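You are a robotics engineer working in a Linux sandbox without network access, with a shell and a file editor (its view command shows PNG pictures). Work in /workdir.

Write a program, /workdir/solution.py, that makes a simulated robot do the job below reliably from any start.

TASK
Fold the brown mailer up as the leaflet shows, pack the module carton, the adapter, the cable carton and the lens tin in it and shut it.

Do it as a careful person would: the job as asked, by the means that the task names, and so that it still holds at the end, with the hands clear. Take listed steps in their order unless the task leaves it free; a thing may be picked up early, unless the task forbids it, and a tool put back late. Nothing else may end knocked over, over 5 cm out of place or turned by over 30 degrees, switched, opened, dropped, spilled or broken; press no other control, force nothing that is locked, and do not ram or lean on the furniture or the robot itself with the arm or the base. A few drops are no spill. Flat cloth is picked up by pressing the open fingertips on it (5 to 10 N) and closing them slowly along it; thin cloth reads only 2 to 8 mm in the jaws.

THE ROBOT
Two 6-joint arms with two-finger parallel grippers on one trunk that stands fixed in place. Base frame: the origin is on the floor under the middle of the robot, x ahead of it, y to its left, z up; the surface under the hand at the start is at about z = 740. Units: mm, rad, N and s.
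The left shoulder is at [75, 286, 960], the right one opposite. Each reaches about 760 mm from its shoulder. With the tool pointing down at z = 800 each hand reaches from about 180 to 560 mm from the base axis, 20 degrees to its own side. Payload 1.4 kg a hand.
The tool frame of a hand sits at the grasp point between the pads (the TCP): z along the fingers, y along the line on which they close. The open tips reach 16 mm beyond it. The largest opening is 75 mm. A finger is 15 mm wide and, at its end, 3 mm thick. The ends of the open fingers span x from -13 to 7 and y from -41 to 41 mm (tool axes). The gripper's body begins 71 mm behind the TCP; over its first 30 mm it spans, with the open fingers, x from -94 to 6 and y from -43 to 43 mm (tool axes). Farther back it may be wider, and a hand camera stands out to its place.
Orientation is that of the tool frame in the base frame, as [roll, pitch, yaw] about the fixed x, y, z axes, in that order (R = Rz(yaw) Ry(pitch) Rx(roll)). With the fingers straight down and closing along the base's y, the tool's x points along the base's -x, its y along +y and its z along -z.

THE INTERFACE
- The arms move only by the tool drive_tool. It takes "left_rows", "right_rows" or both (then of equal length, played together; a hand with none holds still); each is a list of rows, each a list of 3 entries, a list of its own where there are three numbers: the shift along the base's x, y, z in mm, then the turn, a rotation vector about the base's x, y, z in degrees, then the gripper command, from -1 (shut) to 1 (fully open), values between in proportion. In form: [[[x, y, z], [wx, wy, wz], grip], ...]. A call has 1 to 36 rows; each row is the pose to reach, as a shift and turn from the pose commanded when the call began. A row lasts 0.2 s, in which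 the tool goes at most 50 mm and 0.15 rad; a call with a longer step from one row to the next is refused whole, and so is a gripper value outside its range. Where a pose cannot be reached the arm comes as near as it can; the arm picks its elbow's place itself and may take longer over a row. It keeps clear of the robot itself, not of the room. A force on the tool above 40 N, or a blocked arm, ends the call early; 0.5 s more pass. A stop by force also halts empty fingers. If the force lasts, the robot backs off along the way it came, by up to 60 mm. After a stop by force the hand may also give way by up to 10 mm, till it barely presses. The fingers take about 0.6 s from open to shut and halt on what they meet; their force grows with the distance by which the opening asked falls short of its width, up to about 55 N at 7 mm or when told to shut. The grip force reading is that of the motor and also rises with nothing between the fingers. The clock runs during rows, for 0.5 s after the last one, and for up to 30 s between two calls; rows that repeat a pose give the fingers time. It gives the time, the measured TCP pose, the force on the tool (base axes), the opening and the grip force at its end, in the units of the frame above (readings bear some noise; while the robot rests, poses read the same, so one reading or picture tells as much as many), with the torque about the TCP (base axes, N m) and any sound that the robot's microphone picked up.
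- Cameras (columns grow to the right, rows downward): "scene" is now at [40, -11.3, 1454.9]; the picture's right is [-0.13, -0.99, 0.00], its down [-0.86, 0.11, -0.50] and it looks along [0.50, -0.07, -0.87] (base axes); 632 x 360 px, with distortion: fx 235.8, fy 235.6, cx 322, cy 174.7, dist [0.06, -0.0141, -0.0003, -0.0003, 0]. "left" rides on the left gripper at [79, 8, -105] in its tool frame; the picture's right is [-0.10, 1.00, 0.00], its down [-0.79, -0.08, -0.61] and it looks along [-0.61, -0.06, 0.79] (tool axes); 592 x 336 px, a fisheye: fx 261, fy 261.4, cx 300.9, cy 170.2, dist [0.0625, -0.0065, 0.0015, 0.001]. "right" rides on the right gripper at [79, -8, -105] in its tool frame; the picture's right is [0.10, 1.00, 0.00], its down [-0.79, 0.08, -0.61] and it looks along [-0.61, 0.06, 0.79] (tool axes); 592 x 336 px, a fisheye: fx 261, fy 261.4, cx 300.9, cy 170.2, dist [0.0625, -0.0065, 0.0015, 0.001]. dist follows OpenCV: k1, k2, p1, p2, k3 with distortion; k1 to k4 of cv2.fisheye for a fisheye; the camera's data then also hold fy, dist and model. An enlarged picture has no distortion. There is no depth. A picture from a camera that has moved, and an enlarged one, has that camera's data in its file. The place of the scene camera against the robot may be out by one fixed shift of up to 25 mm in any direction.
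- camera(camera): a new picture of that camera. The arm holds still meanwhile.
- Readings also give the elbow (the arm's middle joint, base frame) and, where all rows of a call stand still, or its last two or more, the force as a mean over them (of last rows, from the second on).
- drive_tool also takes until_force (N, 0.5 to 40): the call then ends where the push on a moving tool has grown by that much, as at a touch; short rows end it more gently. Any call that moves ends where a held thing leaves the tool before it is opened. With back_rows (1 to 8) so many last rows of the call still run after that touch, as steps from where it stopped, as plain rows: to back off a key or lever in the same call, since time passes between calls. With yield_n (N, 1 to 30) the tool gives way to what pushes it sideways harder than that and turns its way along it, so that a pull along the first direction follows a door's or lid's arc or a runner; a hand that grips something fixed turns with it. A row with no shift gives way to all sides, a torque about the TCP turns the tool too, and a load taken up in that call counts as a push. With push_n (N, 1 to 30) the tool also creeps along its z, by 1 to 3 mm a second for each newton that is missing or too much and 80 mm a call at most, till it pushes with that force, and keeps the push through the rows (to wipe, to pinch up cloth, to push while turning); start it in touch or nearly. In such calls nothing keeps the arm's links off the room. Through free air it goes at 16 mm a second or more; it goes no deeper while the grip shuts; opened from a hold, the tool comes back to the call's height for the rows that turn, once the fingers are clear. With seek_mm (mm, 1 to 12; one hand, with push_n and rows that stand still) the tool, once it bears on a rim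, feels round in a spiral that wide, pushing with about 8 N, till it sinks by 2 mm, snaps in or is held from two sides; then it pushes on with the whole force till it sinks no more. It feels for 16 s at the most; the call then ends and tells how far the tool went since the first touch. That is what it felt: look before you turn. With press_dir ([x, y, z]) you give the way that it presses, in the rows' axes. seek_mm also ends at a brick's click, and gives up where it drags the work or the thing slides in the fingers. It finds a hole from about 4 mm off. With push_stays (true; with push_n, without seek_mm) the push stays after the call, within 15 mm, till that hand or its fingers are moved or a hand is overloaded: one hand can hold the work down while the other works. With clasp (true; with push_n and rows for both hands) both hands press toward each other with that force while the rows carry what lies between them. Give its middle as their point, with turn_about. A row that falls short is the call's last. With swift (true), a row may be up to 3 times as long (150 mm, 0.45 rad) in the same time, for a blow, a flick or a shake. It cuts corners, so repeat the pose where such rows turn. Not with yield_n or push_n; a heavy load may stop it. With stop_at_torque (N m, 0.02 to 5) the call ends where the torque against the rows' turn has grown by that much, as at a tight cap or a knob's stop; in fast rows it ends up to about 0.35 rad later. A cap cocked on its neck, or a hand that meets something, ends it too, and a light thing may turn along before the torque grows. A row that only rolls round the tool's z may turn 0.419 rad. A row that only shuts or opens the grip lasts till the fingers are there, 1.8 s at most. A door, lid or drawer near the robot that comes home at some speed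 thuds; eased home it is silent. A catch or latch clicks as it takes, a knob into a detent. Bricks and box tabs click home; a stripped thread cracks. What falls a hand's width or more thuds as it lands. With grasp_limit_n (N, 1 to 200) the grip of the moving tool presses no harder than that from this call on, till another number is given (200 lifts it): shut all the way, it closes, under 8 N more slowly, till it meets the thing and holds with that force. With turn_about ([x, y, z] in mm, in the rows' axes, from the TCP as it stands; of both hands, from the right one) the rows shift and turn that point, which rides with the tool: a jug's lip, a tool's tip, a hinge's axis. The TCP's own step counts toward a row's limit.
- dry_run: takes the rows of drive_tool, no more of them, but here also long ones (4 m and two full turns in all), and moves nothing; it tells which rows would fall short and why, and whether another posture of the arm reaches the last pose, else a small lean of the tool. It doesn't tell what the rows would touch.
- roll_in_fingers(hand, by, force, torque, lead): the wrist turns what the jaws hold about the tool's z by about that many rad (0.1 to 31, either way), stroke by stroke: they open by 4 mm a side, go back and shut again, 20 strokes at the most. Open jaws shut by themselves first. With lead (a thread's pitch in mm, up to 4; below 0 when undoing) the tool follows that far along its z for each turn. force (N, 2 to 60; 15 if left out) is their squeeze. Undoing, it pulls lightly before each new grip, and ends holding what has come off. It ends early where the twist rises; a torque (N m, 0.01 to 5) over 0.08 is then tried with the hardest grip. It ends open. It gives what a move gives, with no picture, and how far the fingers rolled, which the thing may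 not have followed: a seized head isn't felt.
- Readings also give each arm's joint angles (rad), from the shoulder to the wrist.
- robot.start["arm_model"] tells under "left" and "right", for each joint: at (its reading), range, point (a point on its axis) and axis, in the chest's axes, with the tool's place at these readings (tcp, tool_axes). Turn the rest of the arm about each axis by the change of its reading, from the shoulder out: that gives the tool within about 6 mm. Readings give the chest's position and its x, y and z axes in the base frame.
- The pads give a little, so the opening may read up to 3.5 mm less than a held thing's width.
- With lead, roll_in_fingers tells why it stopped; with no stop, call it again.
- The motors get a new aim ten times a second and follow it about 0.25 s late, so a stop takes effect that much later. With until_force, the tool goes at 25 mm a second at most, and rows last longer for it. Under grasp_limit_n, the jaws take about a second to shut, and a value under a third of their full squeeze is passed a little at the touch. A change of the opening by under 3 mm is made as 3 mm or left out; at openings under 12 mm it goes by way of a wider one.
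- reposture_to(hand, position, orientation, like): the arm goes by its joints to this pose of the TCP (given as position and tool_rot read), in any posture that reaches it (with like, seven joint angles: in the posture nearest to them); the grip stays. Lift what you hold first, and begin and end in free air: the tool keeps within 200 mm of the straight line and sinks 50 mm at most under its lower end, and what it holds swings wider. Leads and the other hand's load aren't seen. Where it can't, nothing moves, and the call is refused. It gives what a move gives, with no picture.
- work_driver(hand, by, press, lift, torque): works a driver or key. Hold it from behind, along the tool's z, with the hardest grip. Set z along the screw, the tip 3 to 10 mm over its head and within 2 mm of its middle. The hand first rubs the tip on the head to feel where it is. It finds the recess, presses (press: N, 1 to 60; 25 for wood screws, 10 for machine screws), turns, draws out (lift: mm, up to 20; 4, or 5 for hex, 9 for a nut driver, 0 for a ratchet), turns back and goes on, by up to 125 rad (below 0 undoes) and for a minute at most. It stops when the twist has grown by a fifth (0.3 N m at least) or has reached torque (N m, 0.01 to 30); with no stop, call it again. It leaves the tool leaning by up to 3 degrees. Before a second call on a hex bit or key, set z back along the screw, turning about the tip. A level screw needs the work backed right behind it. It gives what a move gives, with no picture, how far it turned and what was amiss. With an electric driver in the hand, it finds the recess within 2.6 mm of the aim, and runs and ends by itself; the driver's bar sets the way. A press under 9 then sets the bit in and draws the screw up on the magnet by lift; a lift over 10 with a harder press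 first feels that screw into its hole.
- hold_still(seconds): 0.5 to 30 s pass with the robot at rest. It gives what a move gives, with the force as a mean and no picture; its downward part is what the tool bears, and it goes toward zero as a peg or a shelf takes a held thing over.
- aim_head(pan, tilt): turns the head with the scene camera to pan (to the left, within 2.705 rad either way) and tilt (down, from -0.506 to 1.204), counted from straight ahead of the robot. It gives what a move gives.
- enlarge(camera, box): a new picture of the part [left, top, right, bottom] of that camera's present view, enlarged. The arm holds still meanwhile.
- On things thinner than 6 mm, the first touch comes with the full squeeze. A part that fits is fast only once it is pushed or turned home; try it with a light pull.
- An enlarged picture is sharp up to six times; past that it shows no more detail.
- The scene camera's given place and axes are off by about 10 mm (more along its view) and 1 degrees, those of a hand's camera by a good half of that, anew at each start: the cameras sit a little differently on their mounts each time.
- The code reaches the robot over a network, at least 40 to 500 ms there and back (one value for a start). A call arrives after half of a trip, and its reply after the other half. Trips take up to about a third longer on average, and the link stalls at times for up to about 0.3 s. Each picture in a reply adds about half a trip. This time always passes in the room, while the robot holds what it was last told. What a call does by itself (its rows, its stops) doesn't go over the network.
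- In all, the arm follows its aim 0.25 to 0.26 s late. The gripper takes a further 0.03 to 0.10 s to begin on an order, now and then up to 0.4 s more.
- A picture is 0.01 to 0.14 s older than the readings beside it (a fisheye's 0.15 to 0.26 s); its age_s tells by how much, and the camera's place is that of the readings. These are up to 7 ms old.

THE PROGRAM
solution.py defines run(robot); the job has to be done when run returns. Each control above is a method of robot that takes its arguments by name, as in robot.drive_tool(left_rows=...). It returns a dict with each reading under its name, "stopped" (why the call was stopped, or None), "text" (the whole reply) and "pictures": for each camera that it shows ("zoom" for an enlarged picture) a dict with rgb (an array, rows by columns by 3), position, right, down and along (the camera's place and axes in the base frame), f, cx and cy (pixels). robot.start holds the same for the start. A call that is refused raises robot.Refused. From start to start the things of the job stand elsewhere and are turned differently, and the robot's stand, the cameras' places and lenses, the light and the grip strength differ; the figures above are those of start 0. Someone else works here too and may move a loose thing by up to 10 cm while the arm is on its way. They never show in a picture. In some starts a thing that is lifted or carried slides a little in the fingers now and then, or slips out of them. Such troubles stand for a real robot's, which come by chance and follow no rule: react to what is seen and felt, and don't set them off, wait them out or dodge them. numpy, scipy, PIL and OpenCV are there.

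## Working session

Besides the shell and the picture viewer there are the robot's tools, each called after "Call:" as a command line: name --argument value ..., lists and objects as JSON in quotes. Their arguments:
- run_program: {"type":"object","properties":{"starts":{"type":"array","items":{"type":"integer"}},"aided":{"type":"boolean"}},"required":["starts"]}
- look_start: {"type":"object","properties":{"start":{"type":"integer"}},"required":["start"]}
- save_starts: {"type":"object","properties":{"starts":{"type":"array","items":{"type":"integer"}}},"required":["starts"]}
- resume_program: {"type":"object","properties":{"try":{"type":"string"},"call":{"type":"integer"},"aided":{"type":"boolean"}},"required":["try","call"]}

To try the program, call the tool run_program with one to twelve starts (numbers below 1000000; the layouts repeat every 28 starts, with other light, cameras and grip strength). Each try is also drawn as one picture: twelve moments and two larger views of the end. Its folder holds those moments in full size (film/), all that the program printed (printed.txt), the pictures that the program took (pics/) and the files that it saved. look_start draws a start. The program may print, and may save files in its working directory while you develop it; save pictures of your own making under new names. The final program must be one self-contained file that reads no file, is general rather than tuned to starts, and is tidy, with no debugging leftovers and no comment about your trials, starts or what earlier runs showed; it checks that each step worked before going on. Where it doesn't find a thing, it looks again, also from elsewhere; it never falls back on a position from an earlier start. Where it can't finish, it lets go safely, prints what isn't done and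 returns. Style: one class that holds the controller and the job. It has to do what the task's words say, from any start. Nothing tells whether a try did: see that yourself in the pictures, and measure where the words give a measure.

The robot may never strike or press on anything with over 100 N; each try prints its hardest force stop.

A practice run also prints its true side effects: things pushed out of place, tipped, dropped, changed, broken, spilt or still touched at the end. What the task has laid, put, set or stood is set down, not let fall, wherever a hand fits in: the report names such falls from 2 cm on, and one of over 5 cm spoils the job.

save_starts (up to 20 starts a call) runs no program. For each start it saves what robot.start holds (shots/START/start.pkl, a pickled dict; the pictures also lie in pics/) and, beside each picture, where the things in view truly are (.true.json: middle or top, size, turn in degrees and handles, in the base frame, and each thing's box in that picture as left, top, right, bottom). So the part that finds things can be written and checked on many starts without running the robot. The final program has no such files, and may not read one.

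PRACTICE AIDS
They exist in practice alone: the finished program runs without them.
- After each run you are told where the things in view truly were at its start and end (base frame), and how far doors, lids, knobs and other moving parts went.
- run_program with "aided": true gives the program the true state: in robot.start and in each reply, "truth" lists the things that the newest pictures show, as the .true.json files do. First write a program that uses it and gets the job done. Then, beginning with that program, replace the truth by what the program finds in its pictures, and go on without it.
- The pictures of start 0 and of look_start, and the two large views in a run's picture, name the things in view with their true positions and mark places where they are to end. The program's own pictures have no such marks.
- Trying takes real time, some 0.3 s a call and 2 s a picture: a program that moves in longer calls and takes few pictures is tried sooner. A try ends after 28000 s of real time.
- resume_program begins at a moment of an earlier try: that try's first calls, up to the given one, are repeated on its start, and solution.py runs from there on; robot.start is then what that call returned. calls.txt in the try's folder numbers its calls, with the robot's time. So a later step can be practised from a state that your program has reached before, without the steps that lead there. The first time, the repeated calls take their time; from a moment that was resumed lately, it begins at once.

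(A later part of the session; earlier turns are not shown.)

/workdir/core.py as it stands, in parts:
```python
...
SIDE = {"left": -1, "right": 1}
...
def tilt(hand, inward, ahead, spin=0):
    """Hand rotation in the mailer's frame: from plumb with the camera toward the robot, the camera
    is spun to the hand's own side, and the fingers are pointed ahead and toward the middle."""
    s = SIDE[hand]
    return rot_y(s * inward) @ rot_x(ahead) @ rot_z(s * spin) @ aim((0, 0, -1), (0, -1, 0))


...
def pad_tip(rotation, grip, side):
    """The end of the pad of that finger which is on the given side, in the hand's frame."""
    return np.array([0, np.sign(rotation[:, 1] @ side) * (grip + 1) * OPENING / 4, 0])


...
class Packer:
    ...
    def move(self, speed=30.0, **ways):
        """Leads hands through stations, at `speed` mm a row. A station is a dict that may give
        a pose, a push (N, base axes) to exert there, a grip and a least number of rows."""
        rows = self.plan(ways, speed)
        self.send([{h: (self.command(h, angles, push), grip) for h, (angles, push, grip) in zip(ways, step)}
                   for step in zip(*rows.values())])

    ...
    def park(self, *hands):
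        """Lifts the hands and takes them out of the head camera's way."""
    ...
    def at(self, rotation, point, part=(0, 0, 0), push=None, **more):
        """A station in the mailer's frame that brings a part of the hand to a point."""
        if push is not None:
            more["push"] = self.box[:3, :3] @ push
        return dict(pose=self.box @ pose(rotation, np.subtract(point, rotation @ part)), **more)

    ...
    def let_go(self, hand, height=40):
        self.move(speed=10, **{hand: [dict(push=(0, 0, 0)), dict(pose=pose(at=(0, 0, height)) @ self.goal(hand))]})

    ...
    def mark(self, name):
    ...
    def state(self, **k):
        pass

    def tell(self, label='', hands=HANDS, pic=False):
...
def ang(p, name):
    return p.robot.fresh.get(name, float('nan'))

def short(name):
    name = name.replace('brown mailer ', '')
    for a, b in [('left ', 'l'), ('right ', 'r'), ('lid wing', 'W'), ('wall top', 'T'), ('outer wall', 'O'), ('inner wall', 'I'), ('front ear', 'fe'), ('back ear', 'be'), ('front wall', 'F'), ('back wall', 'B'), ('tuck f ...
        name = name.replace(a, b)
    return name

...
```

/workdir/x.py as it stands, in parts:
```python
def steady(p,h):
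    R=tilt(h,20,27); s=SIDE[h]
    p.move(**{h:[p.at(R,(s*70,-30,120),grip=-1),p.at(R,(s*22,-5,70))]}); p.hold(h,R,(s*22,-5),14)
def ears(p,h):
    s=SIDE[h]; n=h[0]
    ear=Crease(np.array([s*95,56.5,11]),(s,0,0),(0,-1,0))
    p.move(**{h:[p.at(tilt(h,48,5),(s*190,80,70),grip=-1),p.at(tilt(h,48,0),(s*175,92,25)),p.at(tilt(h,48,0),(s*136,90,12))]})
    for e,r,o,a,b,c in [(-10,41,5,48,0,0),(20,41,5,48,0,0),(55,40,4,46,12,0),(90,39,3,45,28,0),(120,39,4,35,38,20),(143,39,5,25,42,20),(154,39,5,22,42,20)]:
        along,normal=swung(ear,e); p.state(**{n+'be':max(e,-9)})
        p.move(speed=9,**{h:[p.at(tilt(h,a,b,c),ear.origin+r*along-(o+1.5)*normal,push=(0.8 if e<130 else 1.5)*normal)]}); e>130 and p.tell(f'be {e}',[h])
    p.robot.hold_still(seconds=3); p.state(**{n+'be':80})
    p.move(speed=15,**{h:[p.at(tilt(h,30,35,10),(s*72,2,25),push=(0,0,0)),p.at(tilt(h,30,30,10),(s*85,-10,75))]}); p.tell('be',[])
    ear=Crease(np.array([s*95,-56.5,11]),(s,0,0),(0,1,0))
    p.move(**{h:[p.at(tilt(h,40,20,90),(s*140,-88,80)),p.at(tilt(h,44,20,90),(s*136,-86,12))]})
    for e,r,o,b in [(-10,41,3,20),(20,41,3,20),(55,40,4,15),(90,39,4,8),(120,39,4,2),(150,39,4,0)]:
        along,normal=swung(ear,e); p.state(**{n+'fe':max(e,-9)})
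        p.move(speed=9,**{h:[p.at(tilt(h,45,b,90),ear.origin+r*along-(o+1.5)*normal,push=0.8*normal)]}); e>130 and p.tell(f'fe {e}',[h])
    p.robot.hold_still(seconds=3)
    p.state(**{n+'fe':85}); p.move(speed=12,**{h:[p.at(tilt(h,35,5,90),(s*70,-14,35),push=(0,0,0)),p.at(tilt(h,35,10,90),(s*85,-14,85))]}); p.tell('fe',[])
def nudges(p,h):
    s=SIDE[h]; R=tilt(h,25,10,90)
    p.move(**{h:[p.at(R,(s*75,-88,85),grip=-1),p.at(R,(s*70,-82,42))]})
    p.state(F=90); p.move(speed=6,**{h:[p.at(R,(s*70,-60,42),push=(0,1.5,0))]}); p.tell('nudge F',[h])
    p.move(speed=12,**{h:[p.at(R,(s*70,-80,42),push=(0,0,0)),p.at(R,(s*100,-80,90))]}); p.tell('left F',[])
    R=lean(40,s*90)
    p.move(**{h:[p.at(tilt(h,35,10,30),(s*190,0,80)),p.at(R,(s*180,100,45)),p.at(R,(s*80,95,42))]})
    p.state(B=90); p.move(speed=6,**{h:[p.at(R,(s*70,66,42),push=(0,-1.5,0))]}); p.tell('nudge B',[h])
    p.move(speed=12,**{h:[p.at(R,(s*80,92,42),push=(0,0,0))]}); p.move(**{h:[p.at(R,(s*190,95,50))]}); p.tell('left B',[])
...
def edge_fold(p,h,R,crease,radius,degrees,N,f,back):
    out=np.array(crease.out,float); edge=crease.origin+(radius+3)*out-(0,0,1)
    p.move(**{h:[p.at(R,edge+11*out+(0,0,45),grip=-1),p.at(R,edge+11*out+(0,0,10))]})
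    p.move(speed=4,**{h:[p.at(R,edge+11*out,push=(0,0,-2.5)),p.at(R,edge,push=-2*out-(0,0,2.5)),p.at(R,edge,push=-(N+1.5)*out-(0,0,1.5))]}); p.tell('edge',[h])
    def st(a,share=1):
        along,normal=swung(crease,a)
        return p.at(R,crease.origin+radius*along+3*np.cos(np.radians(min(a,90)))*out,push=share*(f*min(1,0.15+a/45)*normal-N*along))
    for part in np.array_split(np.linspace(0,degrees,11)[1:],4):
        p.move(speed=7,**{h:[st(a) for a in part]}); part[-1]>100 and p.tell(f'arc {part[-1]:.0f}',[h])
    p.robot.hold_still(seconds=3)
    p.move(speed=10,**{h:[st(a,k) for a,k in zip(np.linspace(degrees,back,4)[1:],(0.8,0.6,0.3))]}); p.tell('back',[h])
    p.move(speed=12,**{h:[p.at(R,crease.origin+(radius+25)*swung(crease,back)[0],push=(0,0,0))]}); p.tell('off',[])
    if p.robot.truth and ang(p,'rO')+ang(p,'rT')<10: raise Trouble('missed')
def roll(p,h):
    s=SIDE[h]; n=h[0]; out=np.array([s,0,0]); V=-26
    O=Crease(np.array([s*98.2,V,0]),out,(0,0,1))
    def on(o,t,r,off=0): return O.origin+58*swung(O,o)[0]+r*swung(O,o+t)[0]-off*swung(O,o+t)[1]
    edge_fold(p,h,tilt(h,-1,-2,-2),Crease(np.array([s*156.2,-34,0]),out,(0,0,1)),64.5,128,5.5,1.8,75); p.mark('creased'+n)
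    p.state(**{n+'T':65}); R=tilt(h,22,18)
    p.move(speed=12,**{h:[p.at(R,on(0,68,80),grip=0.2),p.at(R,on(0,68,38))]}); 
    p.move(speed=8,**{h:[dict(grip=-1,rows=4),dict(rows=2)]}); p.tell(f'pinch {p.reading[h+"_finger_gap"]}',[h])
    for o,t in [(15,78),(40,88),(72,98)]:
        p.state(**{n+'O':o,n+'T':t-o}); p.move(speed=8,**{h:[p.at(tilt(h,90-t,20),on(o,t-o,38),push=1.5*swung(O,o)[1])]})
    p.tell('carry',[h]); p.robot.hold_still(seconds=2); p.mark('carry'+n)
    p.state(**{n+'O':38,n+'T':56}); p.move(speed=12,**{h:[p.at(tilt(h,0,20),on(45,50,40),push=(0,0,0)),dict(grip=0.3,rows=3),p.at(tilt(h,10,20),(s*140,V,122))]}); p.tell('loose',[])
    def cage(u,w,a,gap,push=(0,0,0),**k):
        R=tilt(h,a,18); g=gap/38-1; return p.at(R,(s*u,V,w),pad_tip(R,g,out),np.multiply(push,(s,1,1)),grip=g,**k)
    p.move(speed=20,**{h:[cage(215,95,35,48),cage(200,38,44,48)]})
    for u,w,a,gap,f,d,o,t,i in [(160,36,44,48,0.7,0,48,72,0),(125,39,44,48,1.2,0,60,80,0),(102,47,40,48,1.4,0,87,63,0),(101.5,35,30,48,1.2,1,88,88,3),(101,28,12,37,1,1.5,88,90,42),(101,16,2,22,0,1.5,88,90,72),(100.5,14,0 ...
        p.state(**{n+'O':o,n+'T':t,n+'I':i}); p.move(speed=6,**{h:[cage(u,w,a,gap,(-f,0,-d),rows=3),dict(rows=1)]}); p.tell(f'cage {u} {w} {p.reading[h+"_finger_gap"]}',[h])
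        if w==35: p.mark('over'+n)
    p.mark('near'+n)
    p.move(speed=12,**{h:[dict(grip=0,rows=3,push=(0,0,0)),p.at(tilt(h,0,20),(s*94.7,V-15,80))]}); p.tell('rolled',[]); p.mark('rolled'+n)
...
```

```bash
cd /workdir && cat src/b_ctl.py; cat g3.py; cat fake.py; cat build.py
```

```text
class Packer:
    """The controller of both arms and the job."""

    def __init__(self, robot):
        self.robot = robot
        self.reading = robot.start
        chest = np.array(robot.start["chest position"])
        self.arms = {h: make_arm(robot.start["arm_model"][h], chest) for h in HANDS}
        self.offset = {h: np.zeros(6) for h in HANDS}
        self.mount = {h: invert(self.read_pose(h)) @ make_view(robot.start["pictures"][h]).pose
                      for h in HANDS}
        self.head_fix = np.eye(4)
        self.table = 740.0
        self.box = None
        self.grip = {h: 1.0 for h in HANDS}
        self.sent, self.wanted, self.push, self.lead = {}, {}, {}, {}
        for hand in HANDS:
            self.forget_aim(hand)

    # ------------------------------------------------------------ moving

    def read_angles(self, hand):
        return np.array(self.reading[hand + "_joint angles"])[JOINTS]

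    def read_pose(self, hand):
        rotation = Rotation.from_euler("xyz", self.reading[hand + "_tool_rot"]).as_matrix()
        return pose(rotation, self.reading[hand + "_position"]) @ pose(at=(0, 0, TIP))

    def actual(self, hand):
        """Where the fingertips are, by the calibrated arm."""
        return forward(self.arms[hand], self.read_angles(hand) + self.offset[hand])

    def goal(self, hand):
        """Where the fingertips were last sent."""
        return forward(self.arms[hand], self.wanted[hand] + self.offset[hand])

    def forget_aim(self, hand):
        self.wanted[hand] = self.read_angles(hand)
        self.sent[hand] = forward(self.arms[hand], self.wanted[hand])
        self.push[hand], self.lead[hand] = np.zeros(3), np.zeros(6)

    def solve(self, hand, goal, near=None, margin=0.03):
        """Joint readings at which the fingertips are truly at the goal, or None."""
        arm, offset = self.arms[hand], self.offset[hand]
        arm = arm._replace(at=arm.at - offset)
        return inverse(arm, goal, self.wanted[hand] if near is None else near, margin)

    def plan(self, ways, speed):
        """Rows of (joint angles, push, grip) for each hand, through the ways' stations in step."""
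        rows = {h: [] for h in ways}
        state = {h: (self.goal(h), self.push[h], self.grip[h]) for h in ways}
        angles = dict(self.wanted)
        for index in range(max(len(way) for way in ways.values())):
            ends, count = {}, 1
            for hand, way in ways.items():
                station = way[min(index, len(way) - 1)]
                start, push, grip = state[hand]
                ends[hand] = (station.get("pose", start), np.array(station.get("push", push), float),
                              station.get("grip", grip))
                shift, spin = gap_between(start, ends[hand][0])
                need = (np.linalg.norm(shift) + 2 * np.linalg.norm(ends[hand][1] - push)) / speed
                need = max(need, np.linalg.norm(spin) / min(0.11, 0.012 * speed),
                           station.get("rows", 3 * abs(ends[hand][2] - grip) / 2))
                count = max(count, int(np.ceil(need - 1e-6)))
            for hand in ways:
                (start, push, grip), (end, end_push, end_grip) = state[hand], ends[hand]
                for share in np.arange(1, count + 1) / count:
                    angles[hand] = self.solve(hand, blend(start, end, share), angles[hand])
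                    if angles[hand] is None:
                        raise Trouble(f"the {hand} hand cannot reach {np.round(end[:3, 3])}")
                    rows[hand].append((angles[hand], push + (end_push - push) * share,
                                       grip + (end_grip - grip) * share))
                state[hand] = ends[hand]
        return rows

    def command(self, hand, angles, push):
        """The pose to ask for: it leads the joints' friction and winds them up for the push."""
        arm = self.arms[hand]
        self.lead[hand] = np.clip(self.lead[hand] + 3 * (angles - self.wanted[hand]), -LAG, LAG)
        self.wanted[hand], self.push[hand] = angles, push
        wind_up = jacobian(arm, angles)[1][:3].T @ push / 1000 / STIFFNESS
        asked = np.clip(angles + self.lead[hand] + wind_up, arm.limits[:, 0] + 0.015,
                        arm.limits[:, 1] - 0.015)
        return forward(arm, asked)

    def move(self, speed=30.0, **ways):
        """Leads hands through stations, at `speed` mm a row. A station is a dict that may give
        a pose, a push (N, base axes) to exert there, a grip and a least number of rows."""
        rows = self.plan(ways, speed)
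        self.send([{h: (self.command(h, angles, push), grip) for h, (angles, push, grip) in zip(ways, step)}
                   for step in zip(*rows.values())])

    def send(self, steps):
        """Plays steps, each of which gives some hands a pose to ask for and a grip. Card that
        springs from between the fingers stops the arms: they then go on from where they are."""
        for _ in range(len(steps) + 8):
            rows, last = [], dict(self.sent)
            for index, step in enumerate(steps):
                gaps = [gap_between(last[h], end) for h, (end, _) in step.items()]
                count = 1 + int(max(max(np.linalg.norm(a) / 46, np.linalg.norm(b) / 0.14) for a, b in gaps))
                rows += [(index, {h: (blend(last[h], end, (k + 1) / count), grip)
                                  for h, (end, grip) in step.items()}) for k in range(count)]
                last.update({h: end for h, (end, _) in step.items()})
            self.drive([row for _, row in rows[:36]])
            stopped = self.reading["stopped"]
            if stopped is None and "out of reach" not in self.reading["text"]:
                if len(rows) <= 36:
                    return
                steps = steps[rows[36][0]:]
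            elif "left the tool" in str(stopped):
                row = int(re.search(r"in row (\d+)", self.reading["text"]).group(1))
                held = {h: (self.sent[h], self.grip[h]) for h in HANDS}
                steps = [{**held, **step} for step in steps[rows[row - 1][0]:]]
                self.sent = {h: forward(self.arms[h], self.read_angles(h)) for h in HANDS}
            else:
                break
        for hand in HANDS:
            self.forget_aim(hand)
        raise Trouble("a move was cut short: " + self.reading["text"].splitlines()[-1])

    def drive(self, rows):
        back, tables = pose(at=(0, 0, -TIP)), {}
        for hand in rows[0]:
            origin = self.sent[hand] @ back
            gaps = [(*gap_between(origin, row[hand][0] @ back), row[hand][1]) for row in rows]
            tables[hand + "_rows"] = [[shift.tolist(), np.degrees(spin).tolist(), float(np.clip(grip, -1, 1))]
                                      for shift, spin, grip in gaps]
            self.sent[hand], self.grip[hand] = rows[-1][hand]
        self.reading = self.robot.drive_tool(**tables)

    def settle(self, *hands, within=1.0):
        """Trims the command of free hands until they read what was wanted."""
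        for _ in range(3):
            asked = {}
            for hand in hands:
                shift, spin = gap_between(self.actual(hand), self.goal(hand))
                if np.linalg.norm(shift) > within:
                    sent = self.sent[hand]
                    asked[hand] = (pose(sent[:3, :3], sent[:3, 3] + 0.8 * shift), self.grip[hand])
            if not asked:
                return
            self.send([asked])

    def park(self, *hands):
        """Lifts the hands and takes them out of the head camera's way."""
        ways = {}
        for hand in hands or HANDS:
            now = self.goal(hand)
            aside = pose(aim((0, 0, -1), (-1, 0, 0)), (250, -SIDE[hand] * 400, self.table + 220))
            high = blend(now, aside, 0.3)
            high[2, 3] = max(high[2, 3], self.table + 150)
            ways[hand] = [dict(pose=high, push=(0, 0, 0)), dict(pose=aside)]
        self.move(speed=40, **ways)

    # ------------------------------------------------------------ looking

    def look(self, camera="scene"):
        view = make_view(self.robot.camera(camera=camera)["pictures"][camera])
        if camera == "scene":
            self.scene = view
            return view._replace(pose=view.pose @ self.head_fix)
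        return view._replace(pose=self.actual(camera) @ self.mount[camera])

    def zoom(self, points):
        """An enlarged head picture that holds the points."""
        pixels = project(self.scene, points, self.scene.pose @ self.head_fix)
        height, width = self.scene.rgb.shape[:2]
        middle = (pixels.min(0) + pixels.max(0)) / 2
        half = np.array([width, height]) / 2 * np.clip((np.ptp(pixels, axis=0) / (width, height)).max(), 1 / 6, 1)
        middle = np.clip(middle, half, (width, height) - half)
        box = [int(round(edge)) for edge in np.r_[middle - half, middle + half]]
        view = make_view(self.robot.enlarge(camera="scene", box=box)["pictures"]["zoom"])
        return view._replace(pose=view.pose @ self.head_fix)

    def search_blank(self):
        """The flat blank's rough pose, by matching its shape anywhere on the table."""
        step, corner, half = 4.0, (-100, -800), 75
        kind = card_map(top_view(self.look(), corner, (1300, 1600), step, self.table))
        best = (0, None)
        for yaw in range(0, 360, 3):
            corners = carry(pose(rot_z(yaw)), np.c_[OUTLINE, 0 * OUTLINE[:, 0]])
            shape = np.zeros((2 * half + 1,) * 2, np.float32)
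            cv2.fillPoly(shape, [np.int32(np.round(corners[:, 1::-1] / step)) + half], 1)
            area = shape.sum()
            shape = 2 * shape - cv2.dilate(shape, np.ones((11, 11)))
            score = cv2.matchTemplate(np.maximum(kind, 0), shape, cv2.TM_CCORR) / area
            cell = np.array(np.unravel_index(score.argmax(), score.shape))
            if score.max() > best[0]:
                at = (cell + half) * step + corner
                best = (score.max(), pose(rot_z(yaw), (*at, self.table + CARD / 2)))
        return best[1] if best[0] > 0.55 else None

    def around_blank(self, margin=25):
        rim = OUTLINE + margin * unit(OUTLINE - (0, 60))
        return carry(self.box, np.c_[rim, 0 * rim[:, 0]])

    def calibrate(self):
        """Finds the joints' zero errors and the cameras' seats from views of the flat blank."""
        head = self.zoom(self.around_blank(45))
        head_seen = locate_camera(head, self.box)
        if head_seen is None:
            raise Trouble("the flat mailer cannot be made out")
        seen = {h: [] for h in HANDS}
        middle = carry(self.box, (0, 50, 0))
        # ahead, outward, height, yaw, lean forward, lean inward
        for x, y, z, yaw, ahead, inward in [
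                (-60, 150, 130, 20, 0, 0), (-40, 130, 90, 75, 15, 30), (-90, 150, 80, -15, 30, 35),
                (-70, 190, 110, 40, -15, 5), (20, 210, 90, 100, 25, 10), (-120, 140, 100, 10, 25, -12),
                (-40, 170, 70, 60, -5, 45), (-50, 140, 80, -30, 5, 15)]:
            ways = {}
            for hand in HANDS:
                s = SIDE[hand]
                rotation = rot_x(s * inward) @ rot_y(-ahead) @ rot_z(s * yaw) @ aim((0, 0, -1), (-1, 0, 0))
                at = np.array([min(middle[0], 470) + x, 0.5 * middle[1] - s * y, self.table + z])
                for _ in range(8):
                    try:
                        way = [dict(pose=pose(rotation, at))]
                        if self.solve(hand, way[0]["pose"], margin=0.12) is not None:
                            self.plan({hand: way}, 30)
                            ways[hand] = way
                            break
                    except Trouble:
                        pass
                    at += (-10, -s * 15, 0)
            if ways:
                self.move(**{h: way + [dict(rows=1)] for h, way in ways.items()})
            for hand in ways:
                found = locate_camera(self.look(hand), self.box)
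                if found is not None:
                    seen[hand].append((self.read_angles(hand), *found))
        if min(len(views) for views in seen.values()) < 4:
            raise Trouble("the hands' cameras do not see the flat mailer")
        self.fit_calibration(seen, head.pose, head_seen[0])

    def fit_calibration(self, seen, head_read, head_seen):
        spread = np.r_[([0.025] * 6 + [4] * 3 + [0.01] * 3) * 2, 30, 30, 2, 0.05]
        play = np.diag([0.8] * 3 + [0.003] * 3) ** 2
        whiten = {h: [np.linalg.inv(np.linalg.cholesky(cov + play)) for _, _, cov in seen[h]] for h in HANDS}

        def world(x):
            blank = pose(turn([0, 0, x[27]]) @ self.box[:3, :3], self.box[:3, 3] + x[24:27])
            return blank @ invert(self.box)

        def misfit(x):
            parts = [x / spread]
            for hand, own in zip(HANDS, (x[:12], x[12:24])):
                for (angles, camera, _), weight in zip(seen[hand], whiten[hand]):
                    model = forward(self.arms[hand], angles + own[:6]) @ self.mount[hand] @ nudge(own[6:])
                    error = invert(world(x) @ camera) @ model
                    parts.append(weight @ np.r_[error[:3, 3], turn_vector(error[:3, :3])])
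            return np.concatenate(parts)

        fit = least_squares(misfit, np.zeros(28), x_scale=spread, loss="soft_l1", f_scale=2)
        for hand, own in zip(HANDS, (fit.x[:12], fit.x[12:24])):
            self.offset[hand], self.mount[hand] = own[:6], self.mount[hand] @ nudge(own[6:])
        self.head_fix = invert(head_read) @ world(fit.x) @ head_seen
        self.box = world(fit.x) @ self.box
        self.table = self.box[2, 3] - CARD / 2
        self.note("calibration", [len(seen[h]) for h in HANDS], np.degrees(self.offset["left"]), np.degrees(self.offset["right"]), fit.x[6:9], fit.x[18:21], fit.fun[28:].std(), self.box[:3, 3], heading(self.box))

    def get_ready(self):
        self.park()
        for pan, tilt in [(0, 1.0), (0.4, 0.9), (-0.4, 0.9)]:
            self.reading = self.robot.aim_head(pan=pan, tilt=tilt)
            self.box = self.search_blank()
            if self.box is not None:
                return self.calibrate()
        raise Trouble("the flat mailer is not in sight")

"""offline geometry: hands, arms, card; clearances and pictures"""
from core import *
from scipy.spatial import ConvexHull, cKDTree
import pickle
np.set_printoptions(precision=2,suppress=True,linewidth=200)
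_d=pickle.load(open('/workdir/shots/4/start.pkl','rb'))
ARM={h:make_arm(_d['arm_model'][h],np.array(_d['chest position'])) for h in HANDS}
SEC=[(16,-6,6,3),(4,-16,6,4.5),(-5,-24,6,6),(-16,-34,6,9),(-25,-44,6,12),(-36,-56,6,16),(-46,-75,6,20),(-52,-94,6,21),(-66,-94,6,22)]
def boxv(x,y,z): return np.array([(a,b,c) for a in x for b in y for c in z],float)
def cyl(a,b,r,n=12):
    a,b=np.array(a,float),np.array(b,float); z=unit(b-a); x=unit(np.cross(z,[0.3,0.5,0.81])); y=np.cross(z,x); t=np.arange(n)*2*np.pi/n
    ring=r*(np.outer(np.cos(t),x)+np.outer(np.sin(t),y)); return np.r_[a+ring,b+ring]
def surf(V,step):
    out=[V]
    for s in ConvexHull(V).simplices:
        T=V[s]; e=[np.linalg.norm(T[(i+1)%3]-T[(i+2)%3]) for i in range(3)]; k=int(np.argmin(e)); a,b,c=T[k],T[(k+1)%3],T[(k+2)%3]
        for t in np.linspace(0,1,int(max(e)/step)+2)[1:]:
            p,q=a+(b-a)*t,a+(c-a)*t; out.append(np.linspace(p,q,int(np.linalg.norm(p-q)/step)+2))
    P=np.vstack(out); return P[np.unique(np.round(P/(0.6*step)),axis=0,return_index=True)[1]] if step>2 else P[np.unique(np.round(P/0.9),axis=0,return_index=True)[1]]
FING=[np.r_[boxv(a[1:3],(0,a[3]),(a[0]-16,)),boxv(b[1:3],(0,b[3]),(b[0]-16,))] for a,b in zip(SEC,SEC[1:])]
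FP=np.vstack([surf(V,1.5 if i<1 else 2.5 if i<4 else 4) for i,V in enumerate(FING)])
def body(h):
    s=-SIDE[h]
    return [boxv((-94,6),(-43,43),(-82,-111)),cyl((-44,0,-111),(-44,0,-175),30),boxv((75,97),(8*s-12,8*s+12),(-122,-146)),cyl((0,0,-135),(80,8*s,-138),6,6)]
BP={h:np.vstack([surf(V,5) for V in body(h)]) for h in HANDS}
def half(grip): return (grip+1)/2*38
def hand_pieces(h,G,grip):
    P=[(V+(0,half(grip),0))*(1,s,1) for V in FING for s in(1,-1)]+body(h)
    return [carry(G,V) for V in P]
def hand_points(h,G,grip):
    return carry(G,np.r_[FP+(0,half(grip),0),(FP+(0,half(grip),0))*(1,-1,1),BP[h]])
def arm_caps(h,q,arm=None):
    tip,P,A=chain(arm or ARM[h],q)
    c=carry(tip,(-44,0,-183))
    return [(P[1],P[2],38),(P[2],P[3],30),(P[3]-A[3]*15,P[3]+A[3]*15,32),(P[3],P[4],28),(P[4]+A[4]*-5,c+(c-P[4])*0.3,30)]
def arm_points(h,q,arm=None):
    out=[]
    for a,b,r in arm_caps(h,q,arm):
        n=int(np.linalg.norm(b-a)/10)+2; ring=cyl(a,b,r,16)[:16]-a
        out+=[(np.linspace(a,b,n)[:,None]+ring).reshape(-1,3)]
    return np.vstack(out)
# ---- card
def mir(P,s): return np.array(P,float)*(s,1)
def sym(P): P=np.array(P,float); return np.r_[P,P[::-1]*(-1,1)]
PAN={'floor':(None,None,None,sym([(96.7,-55),(96.7,55)])),
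 'F':('floor',(0,-56.5),(-1,0),sym([(95,-57),(95,-113.8)])),
 'B':('floor',(0,56.5),(1,0),sym([(95,57),(95,114)])),
 'L':('B',(0,114.7),(1,0),sym([(87.3,115),(87.3,224)])),
 'K':('L',(0,224.2),(1,0),sym([(82.3,225),(82.3,254),(76,270),(61,276.2)]))}
for n,s in(('l',-1),('r',1)):
    ear=[(95.5,59.3),(142.8,59.3),(146.3,63),(146.3,96.4),(121.6,110.4),(95.5,112.3)]
    PAN[n+'fe']=('F',(95*s,0),(0,-s),mir(ear,s)*(1,-1)); PAN[n+'be']=('B',(95*s,0),(0,-s),mir(ear,s))
    PAN[n+'O']=('floor',(98.2*s,0),(0,-s),mir([(98.5,-58),(156.2,-58),(156.2,58),(98.5,58)],s))
    PAN[n+'T']=(n+'O',(156.2*s,0),(0,-s),mir([(156.2,-53.7),(163.1,-53.7),(163.1,53.7),(156.2,53.7)],s))
    PAN[n+'I']=(n+'T',(163.1*s,0),(0,-s),mir([(163.1,-53.6),(218,-50.8),(218,50.8),(163.1,53.6)],s))
    PAN[n+'W']=('L',(87.3*s,0),(0,-s),mir([(87.5,117.3),(102.8,122.2),(120.2,138.6),(135.6,163.4),(135.6,200.6),(87.5,217.8)],s))
def panel_poses(A):
    out={}
    for n,(par,pt,ax,poly) in PAN.items():
        if par is None:
            R=rot_x(-A.get('tilt',0)); p=np.array([0,56.5,0]); out[n]=pose(R,p-R@p); continue
        R=turn(np.radians(A.get(n,0))*np.r_[ax,0.]); p=np.r_[pt,0.]; out[n]=out[par]@pose(R,p-R@p)
    return out
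EQ={n:ConvexHull(v[3]).equations for n,v in PAN.items()}
def card_gaps(P,A,B=np.eye(4)):
    """signed distance of points to each panel"""
    out={}
    for n,M in panel_poses(A).items():
        Q=carry(invert(B@M),P); a=(Q[:,:2]@EQ[n][:,:2].T+EQ[n][:,2]).max(1); b=np.abs(Q[:,2])-1.5
        out[n]=np.where((a>0)&(b>0),np.hypot(a,b),np.maximum(a,b))
    return out
def card_pieces(A,B): return [carry(B@M,np.r_[np.c_[PAN[n][3],PAN[n][3][:,0]*0+1.5],np.c_[PAN[n][3],PAN[n][3][:,0]*0-1.5]]) for n,M in panel_poses(A).items()]
def ik(h,G,margin=0.08,arm=None):
    s=SIDE[h]
    for q0 in ([0.4*s,0.9,1.3,0.9,1.57,0.],[0.6*s,0.8,2.2,-0.5,1.57,0.]):
        q=inverse(arm or ARM[h],G,np.array(q0),margin)
        if q is not None: return q
def hands_gap(S,arms=ARM):
    P={h:np.r_[hand_points(h,G,g)[::3],arm_points(h,q,arms[h])] for h,(G,g,q) in S.items()}
    return cKDTree(P['left']).query(P['right'])[0].min()
def body_gap(h,G,g,q):
    P=np.r_[hand_points(h,G,g)[::3],arm_points(h,q)]; P=P[np.linalg.norm(P-(60,-300*SIDE[h],960),axis=1)>120]
    d=np.abs(P-(0,0,890))-(135,380,25); return np.linalg.norm(np.maximum(d,0),axis=1).min()+min(d.max(1).min(),0)
def report(S,A,B,lim=6):
    """S: hand -> (pose, grip, q)"""
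    s=''
    for h,(G,g,q) in S.items():
        P=hand_points(h,G,g)
        if q is not None: P=np.r_[P,arm_points(h,q)]
        s+=f' {h[0]}:'+('' if q is not None else 'NOIK ')
        for n,d in card_gaps(P,A,B).items():
            if d.min()<lim: s+=f"{n}={d.min():.1f}(z{carry(invert(G),P[d.argmin()])[2]:.0f}) "
        if P[:,2].min()-B[2,3]+1.5<lim: s+=f'table={P[:,2].min()-B[2,3]+1.5:.1f} '
    if len(S)==2 and all(v[2] is not None for v in S.values()): s+=f' hands {hands_gap(S):.0f}'
    return s
def render(pieces,B,az,el,scale=1.0,size=(420,340),centre=(0,10,60)):
    """orthographic, z-buffered; az 0 looks from the robot"""
    f=np.array([np.sin(np.radians(-az))*np.cos(np.radians(el)),np.cos(np.radians(az))*np.cos(np.radians(el)),-np.sin(np.radians(el))])
    r=np.array([np.cos(np.radians(az)),np.sin(np.radians(az)),0]); R=np.array([r,np.cross(f,r),f])
    im=np.full((size[1],size[0],3),235,np.uint8); Z=np.full(im.shape[:2],1e9,np.float32)
    for V,col in pieces:
        Q=(carry(invert(B),V)-centre)@R.T*scale+(size[0]/2,size[1]/2,0); H=ConvexHull(Q,qhull_options='QJ')
        for s,e in zip(H.simplices,H.equations):
            if e[2]>-0.02: continue
            T=Q[s]; x0,y0=np.maximum(np.floor(T[:,:2].min(0)),0).astype(int); x1,y1=np.minimum(np.ceil(T[:,:2].max(0))+1,size).astype(int)
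            if x1<=x0 or y1<=y0: continue
            m=np.zeros((y1-y0,x1-x0),np.uint8); cv2.fillConvexPoly(m,np.int32((T[:,:2]-(x0,y0))*16),1,8,4)
            X,Y=np.meshgrid(np.arange(x0,x1),np.arange(y0,y1)); z=np.clip(-(e[0]*X+e[1]*Y+e[3])/e[2],T[:,2].min(),T[:,2].max())
            k=(m>0)&(z<Z[y0:y1,x0:x1]); Z[y0:y1,x0:x1][k]=z[k]; im[y0:y1,x0:x1][k]=np.clip(np.array(col)*(0.62+0.38*(e[:3]@unit([0.4,-0.6,-0.7]))),0,255)
    E=np.zeros(Z.shape,bool); E[1:]|=np.abs(np.diff(Z,axis=0))>6; E[:,1:]|=np.abs(np.diff(Z,axis=1))>6; im[E]//=3
    return im
def scene(S,A,B):
    P=[(V,(110,170,230)) for V in card_pieces(A,B)]
    for h,(G,g,q) in S.items():
        col=(230,140,110) if h=='left' else (120,200,120)
        P+=[(V,col) for V in hand_pieces(h,G,g)]
        if q is not None: P+=[(cyl(a,b,r,10),(215,215,215)) for a,b,r in arm_caps(h,q)[1:]]
    return P
def show(frames,views=((0,20),(90,0)),cols=None,scale=0.8,out='/workdir/tmp/a.png',**k):
    from mont import mont
    ims=[render(scene(S,A,B),B,*v,scale=scale,**k) for S,A,B in frames for v in views]
    mont(ims,cols or min(len(ims),4),out,1,[i//len(views) for i in range(len(ims))])
def BOX(x=440,y=0,yaw=-90): return pose(rot_z(yaw),(x,y,741.5))
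def hs(B,h,R,at,g=-1,off=(0,0,0)):
    G=B@pose(R,np.array(at,float)-R@np.array(off,float)); return (G,g,ik(h,G))
if __name__=='__main__':
    B=BOX(469,-13,-95); fr=[]
    for A,l,r in [({},(aim((0.2,0,-1),(-1,0,0)),(10,10,1.5),1),(aim((0,0.12,-1),(1,0,0)),(30,-126,25),-1)),
                  (dict(F=90,B=90,lfe=90,rfe=90,lbe=90,rbe=90,lO=90,lT=90,lI=90,rO=45,L=20,K=60,lW=80),(aim((0.3,0,-1),(0,-1,0)),(-30,0,1.5),-1),(aim((-0.4,0,-1),(0,-1,0)),(190,0,80),-1))]:
        S={'left':hs(B,'left',*l),'right':hs(B,'right',*r)}; print(report(S,A,B)); fr.append((S,A,B))
    show(fr)
"""offline check of solution.py: a perfect robot that only follows its commands.
fake.py [v] [pic:i,j,k]  The experiment may call p.state(F=90,...) to tell the card's angles."""
import sys,runpy,pickle,base64,zlib,numpy as np,os
sys.path.insert(0,'/workdir'); import g3
os.chdir('/workdir/tmp')
g=runpy.run_path('/workdir/solution.py')
n,d=pickle.loads(zlib.decompress(base64.b64decode(g['STATE'])))
P=g['Packer']; p=P.__new__(P); p.__dict__.update(d); p.arms={h:g['Arm'](*a) for h,a in p.arms.items()}
class R:
    n=0; truth=[]; known={}
    def hold_still(s,**k): return p.reading
p.robot=R(); frames=[]; A={}
def S(): return {h:(p.goal(h),p.grip[h],p.wanted[h]+p.offset[h]) for h in g3.HANDS}
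def send(steps):
    asked={h:[st[h] for st in steps] for h in steps[0]}
    for h,rows in asked.items():
        p.sent[h],p.grip[h]=rows[-1]
        q=np.zeros(7); q[g['JOINTS']]=p.wanted[h]; p.reading[h+'_joint angles']=q
    frames.append((S(),dict(A),p.box.copy())); cmd={h:(p.sent[h],p.grip[h],g['inverse'](p.arms[h],p.sent[h],p.wanted[h],0)) for h in g3.HANDS}; gap=g3.hands_gap(cmd); bg=min(g3.body_gap(h,*v) for h,v in cmd.items())
    if 'v' in sys.argv or gap<20 or bg<15: print(len(frames)-1,*[f"{h[0]}{len(r)} {np.round(p.wanted[h],1)}" for h,r in asked.items()],g3.report(*frames[-1],lim=2),f'cmd {gap:.0f} body {bg:.0f}')
p.send=send; p.tell=p.mark=p.snap=p.look=lambda *a,**k:None
p.state=lambda **k:A.update(k)
G=g['experiment'].__globals__; G['refit']=lambda p:p.park(); G['ang']=lambda p,n:float(A.get(n,0.))
try: g['experiment'](p); print('ok',len(frames))
finally:
    for a in sys.argv:
        if a.startswith('pic:'): g3.show([frames[int(i)] for i in a[4:].split(',')])
"""build.py EXPERIMENT [RUN MARK]: dev solution.py (and core.py for offline use)"""
import sys,glob,base64,zlib,pickle
src=''.join(open(f).read() for f in sorted(glob.glob('/workdir/src/[a-z]_*.py')))+open('/workdir/src/dev.py').read()
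open('/workdir/core.py','w').write(src+'\nSTATE=None\n')
if len(sys.argv)>1:
    st=None
    if len(sys.argv)>3:
        d=glob.glob(f'/workdir/runs/{int(sys.argv[2]):03d}_*')[0]; raw=open(f'{d}/mark_{sys.argv[3]}.pkl','rb').read()
        st=base64.b64encode(zlib.compress(raw)).decode(); print('resume',d,'call',pickle.loads(raw)[0])
    open('/workdir/solution.py','w').write(src+'\n\n'+open(sys.argv[1]).read()+f'\nSTATE={st!r}\n')
```

```bash
cd /workdir && cat > tmp/an.py <<'E'
import pickle,sys,numpy as np
sys.path.insert(0,'/workdir')
from core import short
L=pickle.load(open(f'runs/{sys.argv[1]}/log.pkl','rb'))
for n,name,k,r in L:
    if n>=int(sys.argv[2]) and 'truth' in r:
        A={short(x['name']):x['now'] for x in r['truth'] if 'now' in x}
        h=sys.argv[3] if len(sys.argv)>3 else 'right'
        o,t,i=[A.get(h[0]+c,np.nan) for c in 'OTI']; a=np.radians([o,o+t,o+t+i])
        P=np.array([98.2,0])+np.array([58,6.9,57.7])@np.c_[np.cos(a),np.sin(a)]
        print(n,o,t,i,'tab',P.round(1),'low',round(P[1]-1.5*abs(np.cos(a[2])),1),'gap',r[h+'_finger_gap'],'gf',r[h+'_gripper_force'],r[h+'_force'],{k:v for k,v in A.items() if k in('F','B',h[0]+'fe',h[0]+'be')})
E
python3 tmp/an.py 040_start4 137
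```

```text
137 85.5 66.4 5.7 tab [43.3 83.1] low 81.7 gap 49.0 gf 1.1 [-0.3, -2.6, -2.5] {'rfe': 88.9, 'F': 85.6, 'rbe': 88.8, 'B': 84.7}
138 90.2 82.0 6.6 tab [33.5 60.1] low 58.6 gap 49.0 gf 0.5 [-1.9, -1.8, 1.7] {'rfe': 89.7, 'F': 85.6, 'rbe': 89.7, 'B': 84.7}
139 90.4 97.5 27.8 tab [44.1 23.4] low 22.2 gap 35.1 gf 2.4 [-2.9, -2.6, 3.6] {'rfe': 89.9, 'F': 85.7, 'rbe': 89.9, 'B': 85.6}
140 90.3 98.0 60.6 tab [70.3  3.2] low 2.6 gap 20.0 gf 5.7 [-2.6, -2.1, 9.4] {'rfe': 89.8, 'F': 85.8, 'rbe': 89.8, 'B': 85.8}
141 89.5 97.5 62.5 tab [71.7  3.1] low 2.6 gap 18.5 gf 52.7 [-4.7, -5.3, 12.1] {'rfe': 89.4, 'F': 85.9, 'rbe': 89.4, 'B': 85.9}
142 89.0 96.6 64.3 tab [72.5  3.1] low 2.6 gap 18.1 gf 51.0 [-3.2, -4.6, 11.6] {'rfe': 89.4, 'F': 85.9, 'rbe': 89.4, 'B': 85.9}
143 51.0 62.2 34.1 tab [83.4 82.6] low 81.3 gap 37.9 gf 0.1 [0.4, -0.5, -1.8] {'F': 85.8, 'rfe': 86.7, 'B': 85.8, 'rbe': 86.7}
144 50.6 61.4 34.1 tab [84.5 83.4] low 82.2 gap 37.9 gf 0.0 [1.1, -1.0, -1.3] {'rfe': 86.7, 'F': 85.8, 'B': 85.8, 'rbe': 86.7}
145 50.6 61.4 34.1 tab [84.5 83.4] low 82.2 gap 37.9 gf 0.1 [1.0, -0.2, -1.1] {'rfe': 86.7, 'rbe': 86.7, 'F': 85.8}
146 50.6 61.4 34.1 tab [84.5 83.4] low 82.2 gap 37.9 gf 0.0 [-3.7, 2.8, -2.9] {'rfe': 86.7}Traceback (most recent call last):
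  File "/workdir/tmp/an.py", line 11, in <module>
    print(n,o,t,i,'tab',P.round(1),'low',round(P[1]-1.5*abs(np.cos(a[2])),1),'gap',r[h+'_finger_gap'],'gf',r[h+'_gripper_force'],r[h+'_force'],{k:v for k,v in A.items() if k in('F','B',h[0]+'fe',h[0]+'be')})
                                                                                   ~^^^^^^^^^^^^^^^^^
KeyError: 'right_finger_gap'
```

```bash
cd /workdir && cp x.py tmp/x_040.py && cat > x1.py <<'E'
def aside(p,h):
    s=SIDE[h]; p.let_go(h,75); p.move(**{h:[p.at(tilt(h,30,15),(s*190,-20,110))]})
def experiment(p):
    h='right'; s=SIDE[h]; n=h[0]; out=np.array([s,0,0]); V=-26
    p.state(F=86,B=86,lfe=-9,lbe=-9,rfe=90,rbe=90)
    def cage(u,w,a,gap,push=(0,0,0),**k):
        R=tilt(h,a,18); g=gap/38-1; return p.at(R,(s*u,V,w),pad_tip(R,g,out),np.multiply(push,(s,1,1)),grip=g,**k)
    for u,w,a,gap,f,d,o,t,i in [(101,26,12,40,1,1.5,88,90,42),(101,14,3,38,0.5,2.5,88,90,52),(101,5,-2,36,0,3,90,90,60),(101,4,-3,27,0,1.5,90,90,70),(101,4,-3,19,0,1,90,80,90),(101,4,-3,13,0,1,90,80,95),(101,4,-3,9,0,1,90,90,90)]:
        p.state(**{n+'O':o,n+'T':t,n+'I':i}); p.move(speed=6,**{h:[cage(u,w,a,gap,(-f,0,-d),rows=3),dict(rows=1)]}); p.tell(f'cage {u} {w} {p.reading[h+"_finger_gap"]}',[h])
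    p.mark('near'+n)
    p.move(speed=12,**{h:[dict(grip=0,rows=3,push=(0,0,0)),p.at(tilt(h,0,20),(s*94.7,V-15,80))]}); p.tell('rolled',[]); p.mark('rolled'+n)
    aside(p,'left'); p.park(); p.tell('end',[],pic=True); p.mark('end')
E
python3 build.py x1.py 40 overr && python3 fake.py
```

```text
resume /workdir/runs/040_start4 call 138
ok 11
```

Call:
resume_program --try "runs/040_start4" --call 138 --aided true

```text
start 4: the program ran to its end; ended at 318 s after 14 calls; force stops 0; side effects: none; picture: runs/041_start4/film.png
truly, at the start (base frame, mm): brown mailer middle [469.0, -13.0, 741.0], turned -95.0 degrees; module carton middle [560.0, 412.0, 752.0], turned -91.0 degrees; brown mailer inside top [473.0, -14.0, 743.0], turned -95.0 degrees; adapter middle [460.0, 298.0, 749.0], turned -128.0 degrees; cable carton middle [516.0, -383.0, 748.0], turned 75.0 degrees; lens tin middle [606.0, -279.0, 750.0], turned -121.0 degrees; brown mailer left front ear middle [395.0, 113.0, 741.0], turned to -0.0 degrees (shut 90.0, open 0.0); brown mailer left inner wall middle [486.0, 177.0, 741.0], turned to 0.0 degrees (shut 90.0, open 0.0); brown mailer left wall top middle [483.0, 146.0, 741.0], turned to 0.0 degrees (shut 90.0, open 0.0); brown mailer left outer wall middle [480.0, 114.0, 741.0], turned to -0.0 degrees (shut 90.0, open 0.0); brown mailer front wall middle [384.0, -6.0, 741.0], turned to 0.0 degrees (shut 90.0, open 0.0); brown mailer left back ear middle [563.0, 98.0, 741.0], turned to 0.0 degrees (shut 90.0, open 0.0); brown mailer back wall middle [554.0, -21.0, 741.0], turned to -0.0 degrees (shut 90.0, open 0.0); brown mailer right front ear middle [374.0, -125.0, 741.0], turned to -0.0 degrees (shut 90.0, open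 0.0); brown mailer left lid wing middle [648.0, 79.0, 741.0], turned to 0.0 degrees (shut 90.0, open 0.0); brown mailer right inner wall middle [451.0, -204.0, 741.0], turned to 0.0 degrees (shut 90.0, open 0.0)
truly, at the end (base frame, mm): brown mailer middle [418.0, -16.0, 741.0], turned -89.0 degrees; module carton middle [560.0, 412.0, 752.0], turned -91.0 degrees; brown mailer inside top [422.0, -16.0, 743.0], turned -89.0 degrees; adapter middle [460.0, 298.0, 749.0], turned -128.0 degrees; cable carton middle [516.0, -383.0, 748.0], turned 75.0 degrees; lens tin middle [606.0, -279.0, 750.0], turned -121.0 degrees; power lead middle [455.0, 507.0, 742.0]; brown mailer left inner wall middle [416.0, 176.0, 742.0], turned to 0.1 degrees (shut 90.0, open 0.0); power lead middle [455.0, 602.0, 742.0]; brown mailer right lid wing middle [475.0, -123.0, 855.0], turned to -0.5 degrees (shut 90.0, open 0.0); brown mailer right wall top middle [419.0, -111.0, 800.0], turned to 80.5 degrees (shut 90.0, open 0.0); brown mailer left front ear middle [355.0, 103.0, 769.0], turned to -9.0 degrees (shut 90.0, open 0.0); brown mailer right front ear middle [386.0, -111.0, 770.0], turned to 89.5 degrees (shut 90.0, open 0.0); brown mailer left wall top middle [416.0, 144.0, 742.0], turned to 0.4 degrees (shut 90.0, open 0.0); brown mailer right outer wall middle [419.0, -114.0, 771.0], turned to 89.6 degrees (shut 90.0, open 0.0); brown mailer right inner wall middle [419.0, -107.0, 772.0], turned to 98.7 degrees (shut 90.0, open 0.0)
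truly, parts that move: brown mailer left front ear turns from 90 (shut) to 0 (open) degrees: -0 at the start, -9.1 to -0 on the way, -9 at the end; brown mailer left inner wall turns from 90 (shut) to 0 (open) degrees: 0 at the start, 0 to 0.1 on the way, 0.1 at the end; brown mailer left wall top turns from 90 (shut) to 0 (open) degrees: 0 at the start, 0 to 0.5 on the way, 0.4 at the end; brown mailer left outer wall turns from 90 (shut) to 0 (open) degrees: -0 at the start, -0 to 0.1 on the way, 0.1 at the end; brown mailer front wall turns from 90 (shut) to 0 (open) degrees: 0 at the start, 0 to 91.7 on the way, 87.7 at the end; brown mailer left back ear turns from 90 (shut) to 0 (open) degrees: 0 at the start, -8.9 to 0 on the way, -8.8 at the end; brown mailer back wall turns from 90 (shut) to 0 (open) degrees: -0 at the start, -0 to 92.4 on the way, 87.6 at the end; brown mailer right front ear turns from 90 (shut) to 0 (open) degrees: -0 at the start, -9.1 to 151.1 on the way, 89.5 at the end
[139] cage 101 26 38.2: rI=29 rT=97 | r at[80,-24,34] err[-1,2,4] F[2,1,4]
[140] cage 101 14 37.5: rI=47 | r at[81,-23,17] err[-1,3,2] F[1,0,4]
[141] cage 101 5 33.2: rI=58 | r at[83,-25,4] err[0,1,-1] F[2,-1,2]
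[142] STOP stopped in row 4 (right hand): the held thing left the tool; the commanded pose is now the
[143] cage 101 4 25.2: rI=82 rT=84 | r at[88,-25,4] err[1,1,1] F[-1,-1,3]
[144] STOP stopped in row 4 (right hand): the held thing left the tool; the commanded pose is now the
[145] cage 101 4 18.1: rI=99 rT=73 | r at[93,-24,4] err[1,2,1] F[-2,2,0]
[146] cage 101 4 13.4: rI=107 rT=70 | r at[95,-24,4] err[1,2,1] F[-2,3,0]
[147] cage 101 4 9.7: rI=109 | r at[96,-25,3] err[0,1,0] F[-2,3,0]
MARK nearr call 147 clock 307.0
[148] SOUND heard: click, click
[148] rolled: B=88 F=88 lfe=-9 rI=99 rO=90 rT=80 rbe=90 rfe=90
MARK rolledr call 148 clock 309.7
[152] end: lfe=-9 rI=99 rO=90 rT=80 rfe=90
MARK end call 152 clock 317.1
real time 20 cpu 1
```

```bash
cd /workdir && python3 - <<'E'
s=open('x.py').read()
a=s.index("    for u,w,a,gap,f,d,o,t,i in [(160")
b=s.index("def experiment")
new='''    for u,w,a,gap,f,d,o,t,i in [(160,36,44,48,0.7,0,48,72,0),(125,39,44,48,1.2,0,60,80,0),(102,47,40,48,1.4,0,87,63,0),(101.5,35,30,48,1.2,1,88,88,3),(101,26,12,40,1,1.5,88,90,42),(101,14,3,38,0.5,2.5,88,90,52),(101,5,-2,36,0,3,90,90,60),(101,4,-3,27,0,1.5,90,90,70),(101,4,-3,19,0,1,90,80,90),(101,4,-3,13,0,1,90,80,95),(101,4,-3,9,0,1,90,90,90)]:
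        p.state(**{n+'O':o,n+'T':t,n+'I':i}); p.move(speed=6,**{h:[cage(u,w,a,gap,(-f,0,-d),rows=3),dict(rows=1)]}); w in(47,5) and p.tell(f'cage {u} {w} {p.reading[h+"_finger_gap"]}',[h])
    p.tell('squeezed',[h])
    p.move(speed=12,**{h:[dict(grip=-0.4,rows=3,push=(0,0,0)),p.at(tilt(h,0,18),(s*94.7,V,80))]}); p.tell('rolled',[]); p.mark('rolled'+n)
    R=tilt(h,5,15)
    p.move(speed=12,**{h:[p.at(R,(s*93,-10,80),grip=-1)]}); p.move(speed=5,**{h:[p.at(R,(s*93,-10,60)),dict(push=(0,0,-10))]}); p.tell('seat',[h])
    p.let_go(h,25); p.tell('seated',[])
def experiment(p):
    p.state(F=80,B=80,lfe=-9,rfe=-9,lbe=-9,rbe=-9)
    steady(p,'left'); ears(p,'right'); p.move(right=[p.at(tilt('right',30,15),(190,-20,110))]); aside(p,'left'); p.mark('earsr')
    steady(p,'right'); ears(p,'left'); nudges(p,'left'); p.mark('nudged'); p.state(F=86,B=86)
    roll(p,'left'); aside(p,'left'); aside(p,'right'); p.mark('left')
    steady(p,'left'); roll(p,'right'); aside(p,'right')
    aside(p,'left'); p.park(); p.tell('end',[],pic=True); p.mark('end')
'''
s=s[:a]+new
s=s.replace("ang(p,'rO')+ang(p,'rT')<10","ang(p,h[0]+'O')+ang(p,h[0]+'T')<10")
s=s.replace("; e>130 and p.tell(f'be {e}',[h])","").replace("; e>130 and p.tell(f'fe {e}',[h])","").replace("; p.tell('nudge F',[h])","").replace("; p.tell('nudge B',[h])","").replace("; p.tell('left F',[])","").replace("; p.tell('back',[h])","").replace("; p.tell('loose',[])","").replace("; p.mark('carry'+n)","")
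open('x.py','w').write(s)
E
python3 build.py x.py 24 walls && python3 fake.py
```

```text
resume /workdir/runs/024_start4 call 88
ok 122
```

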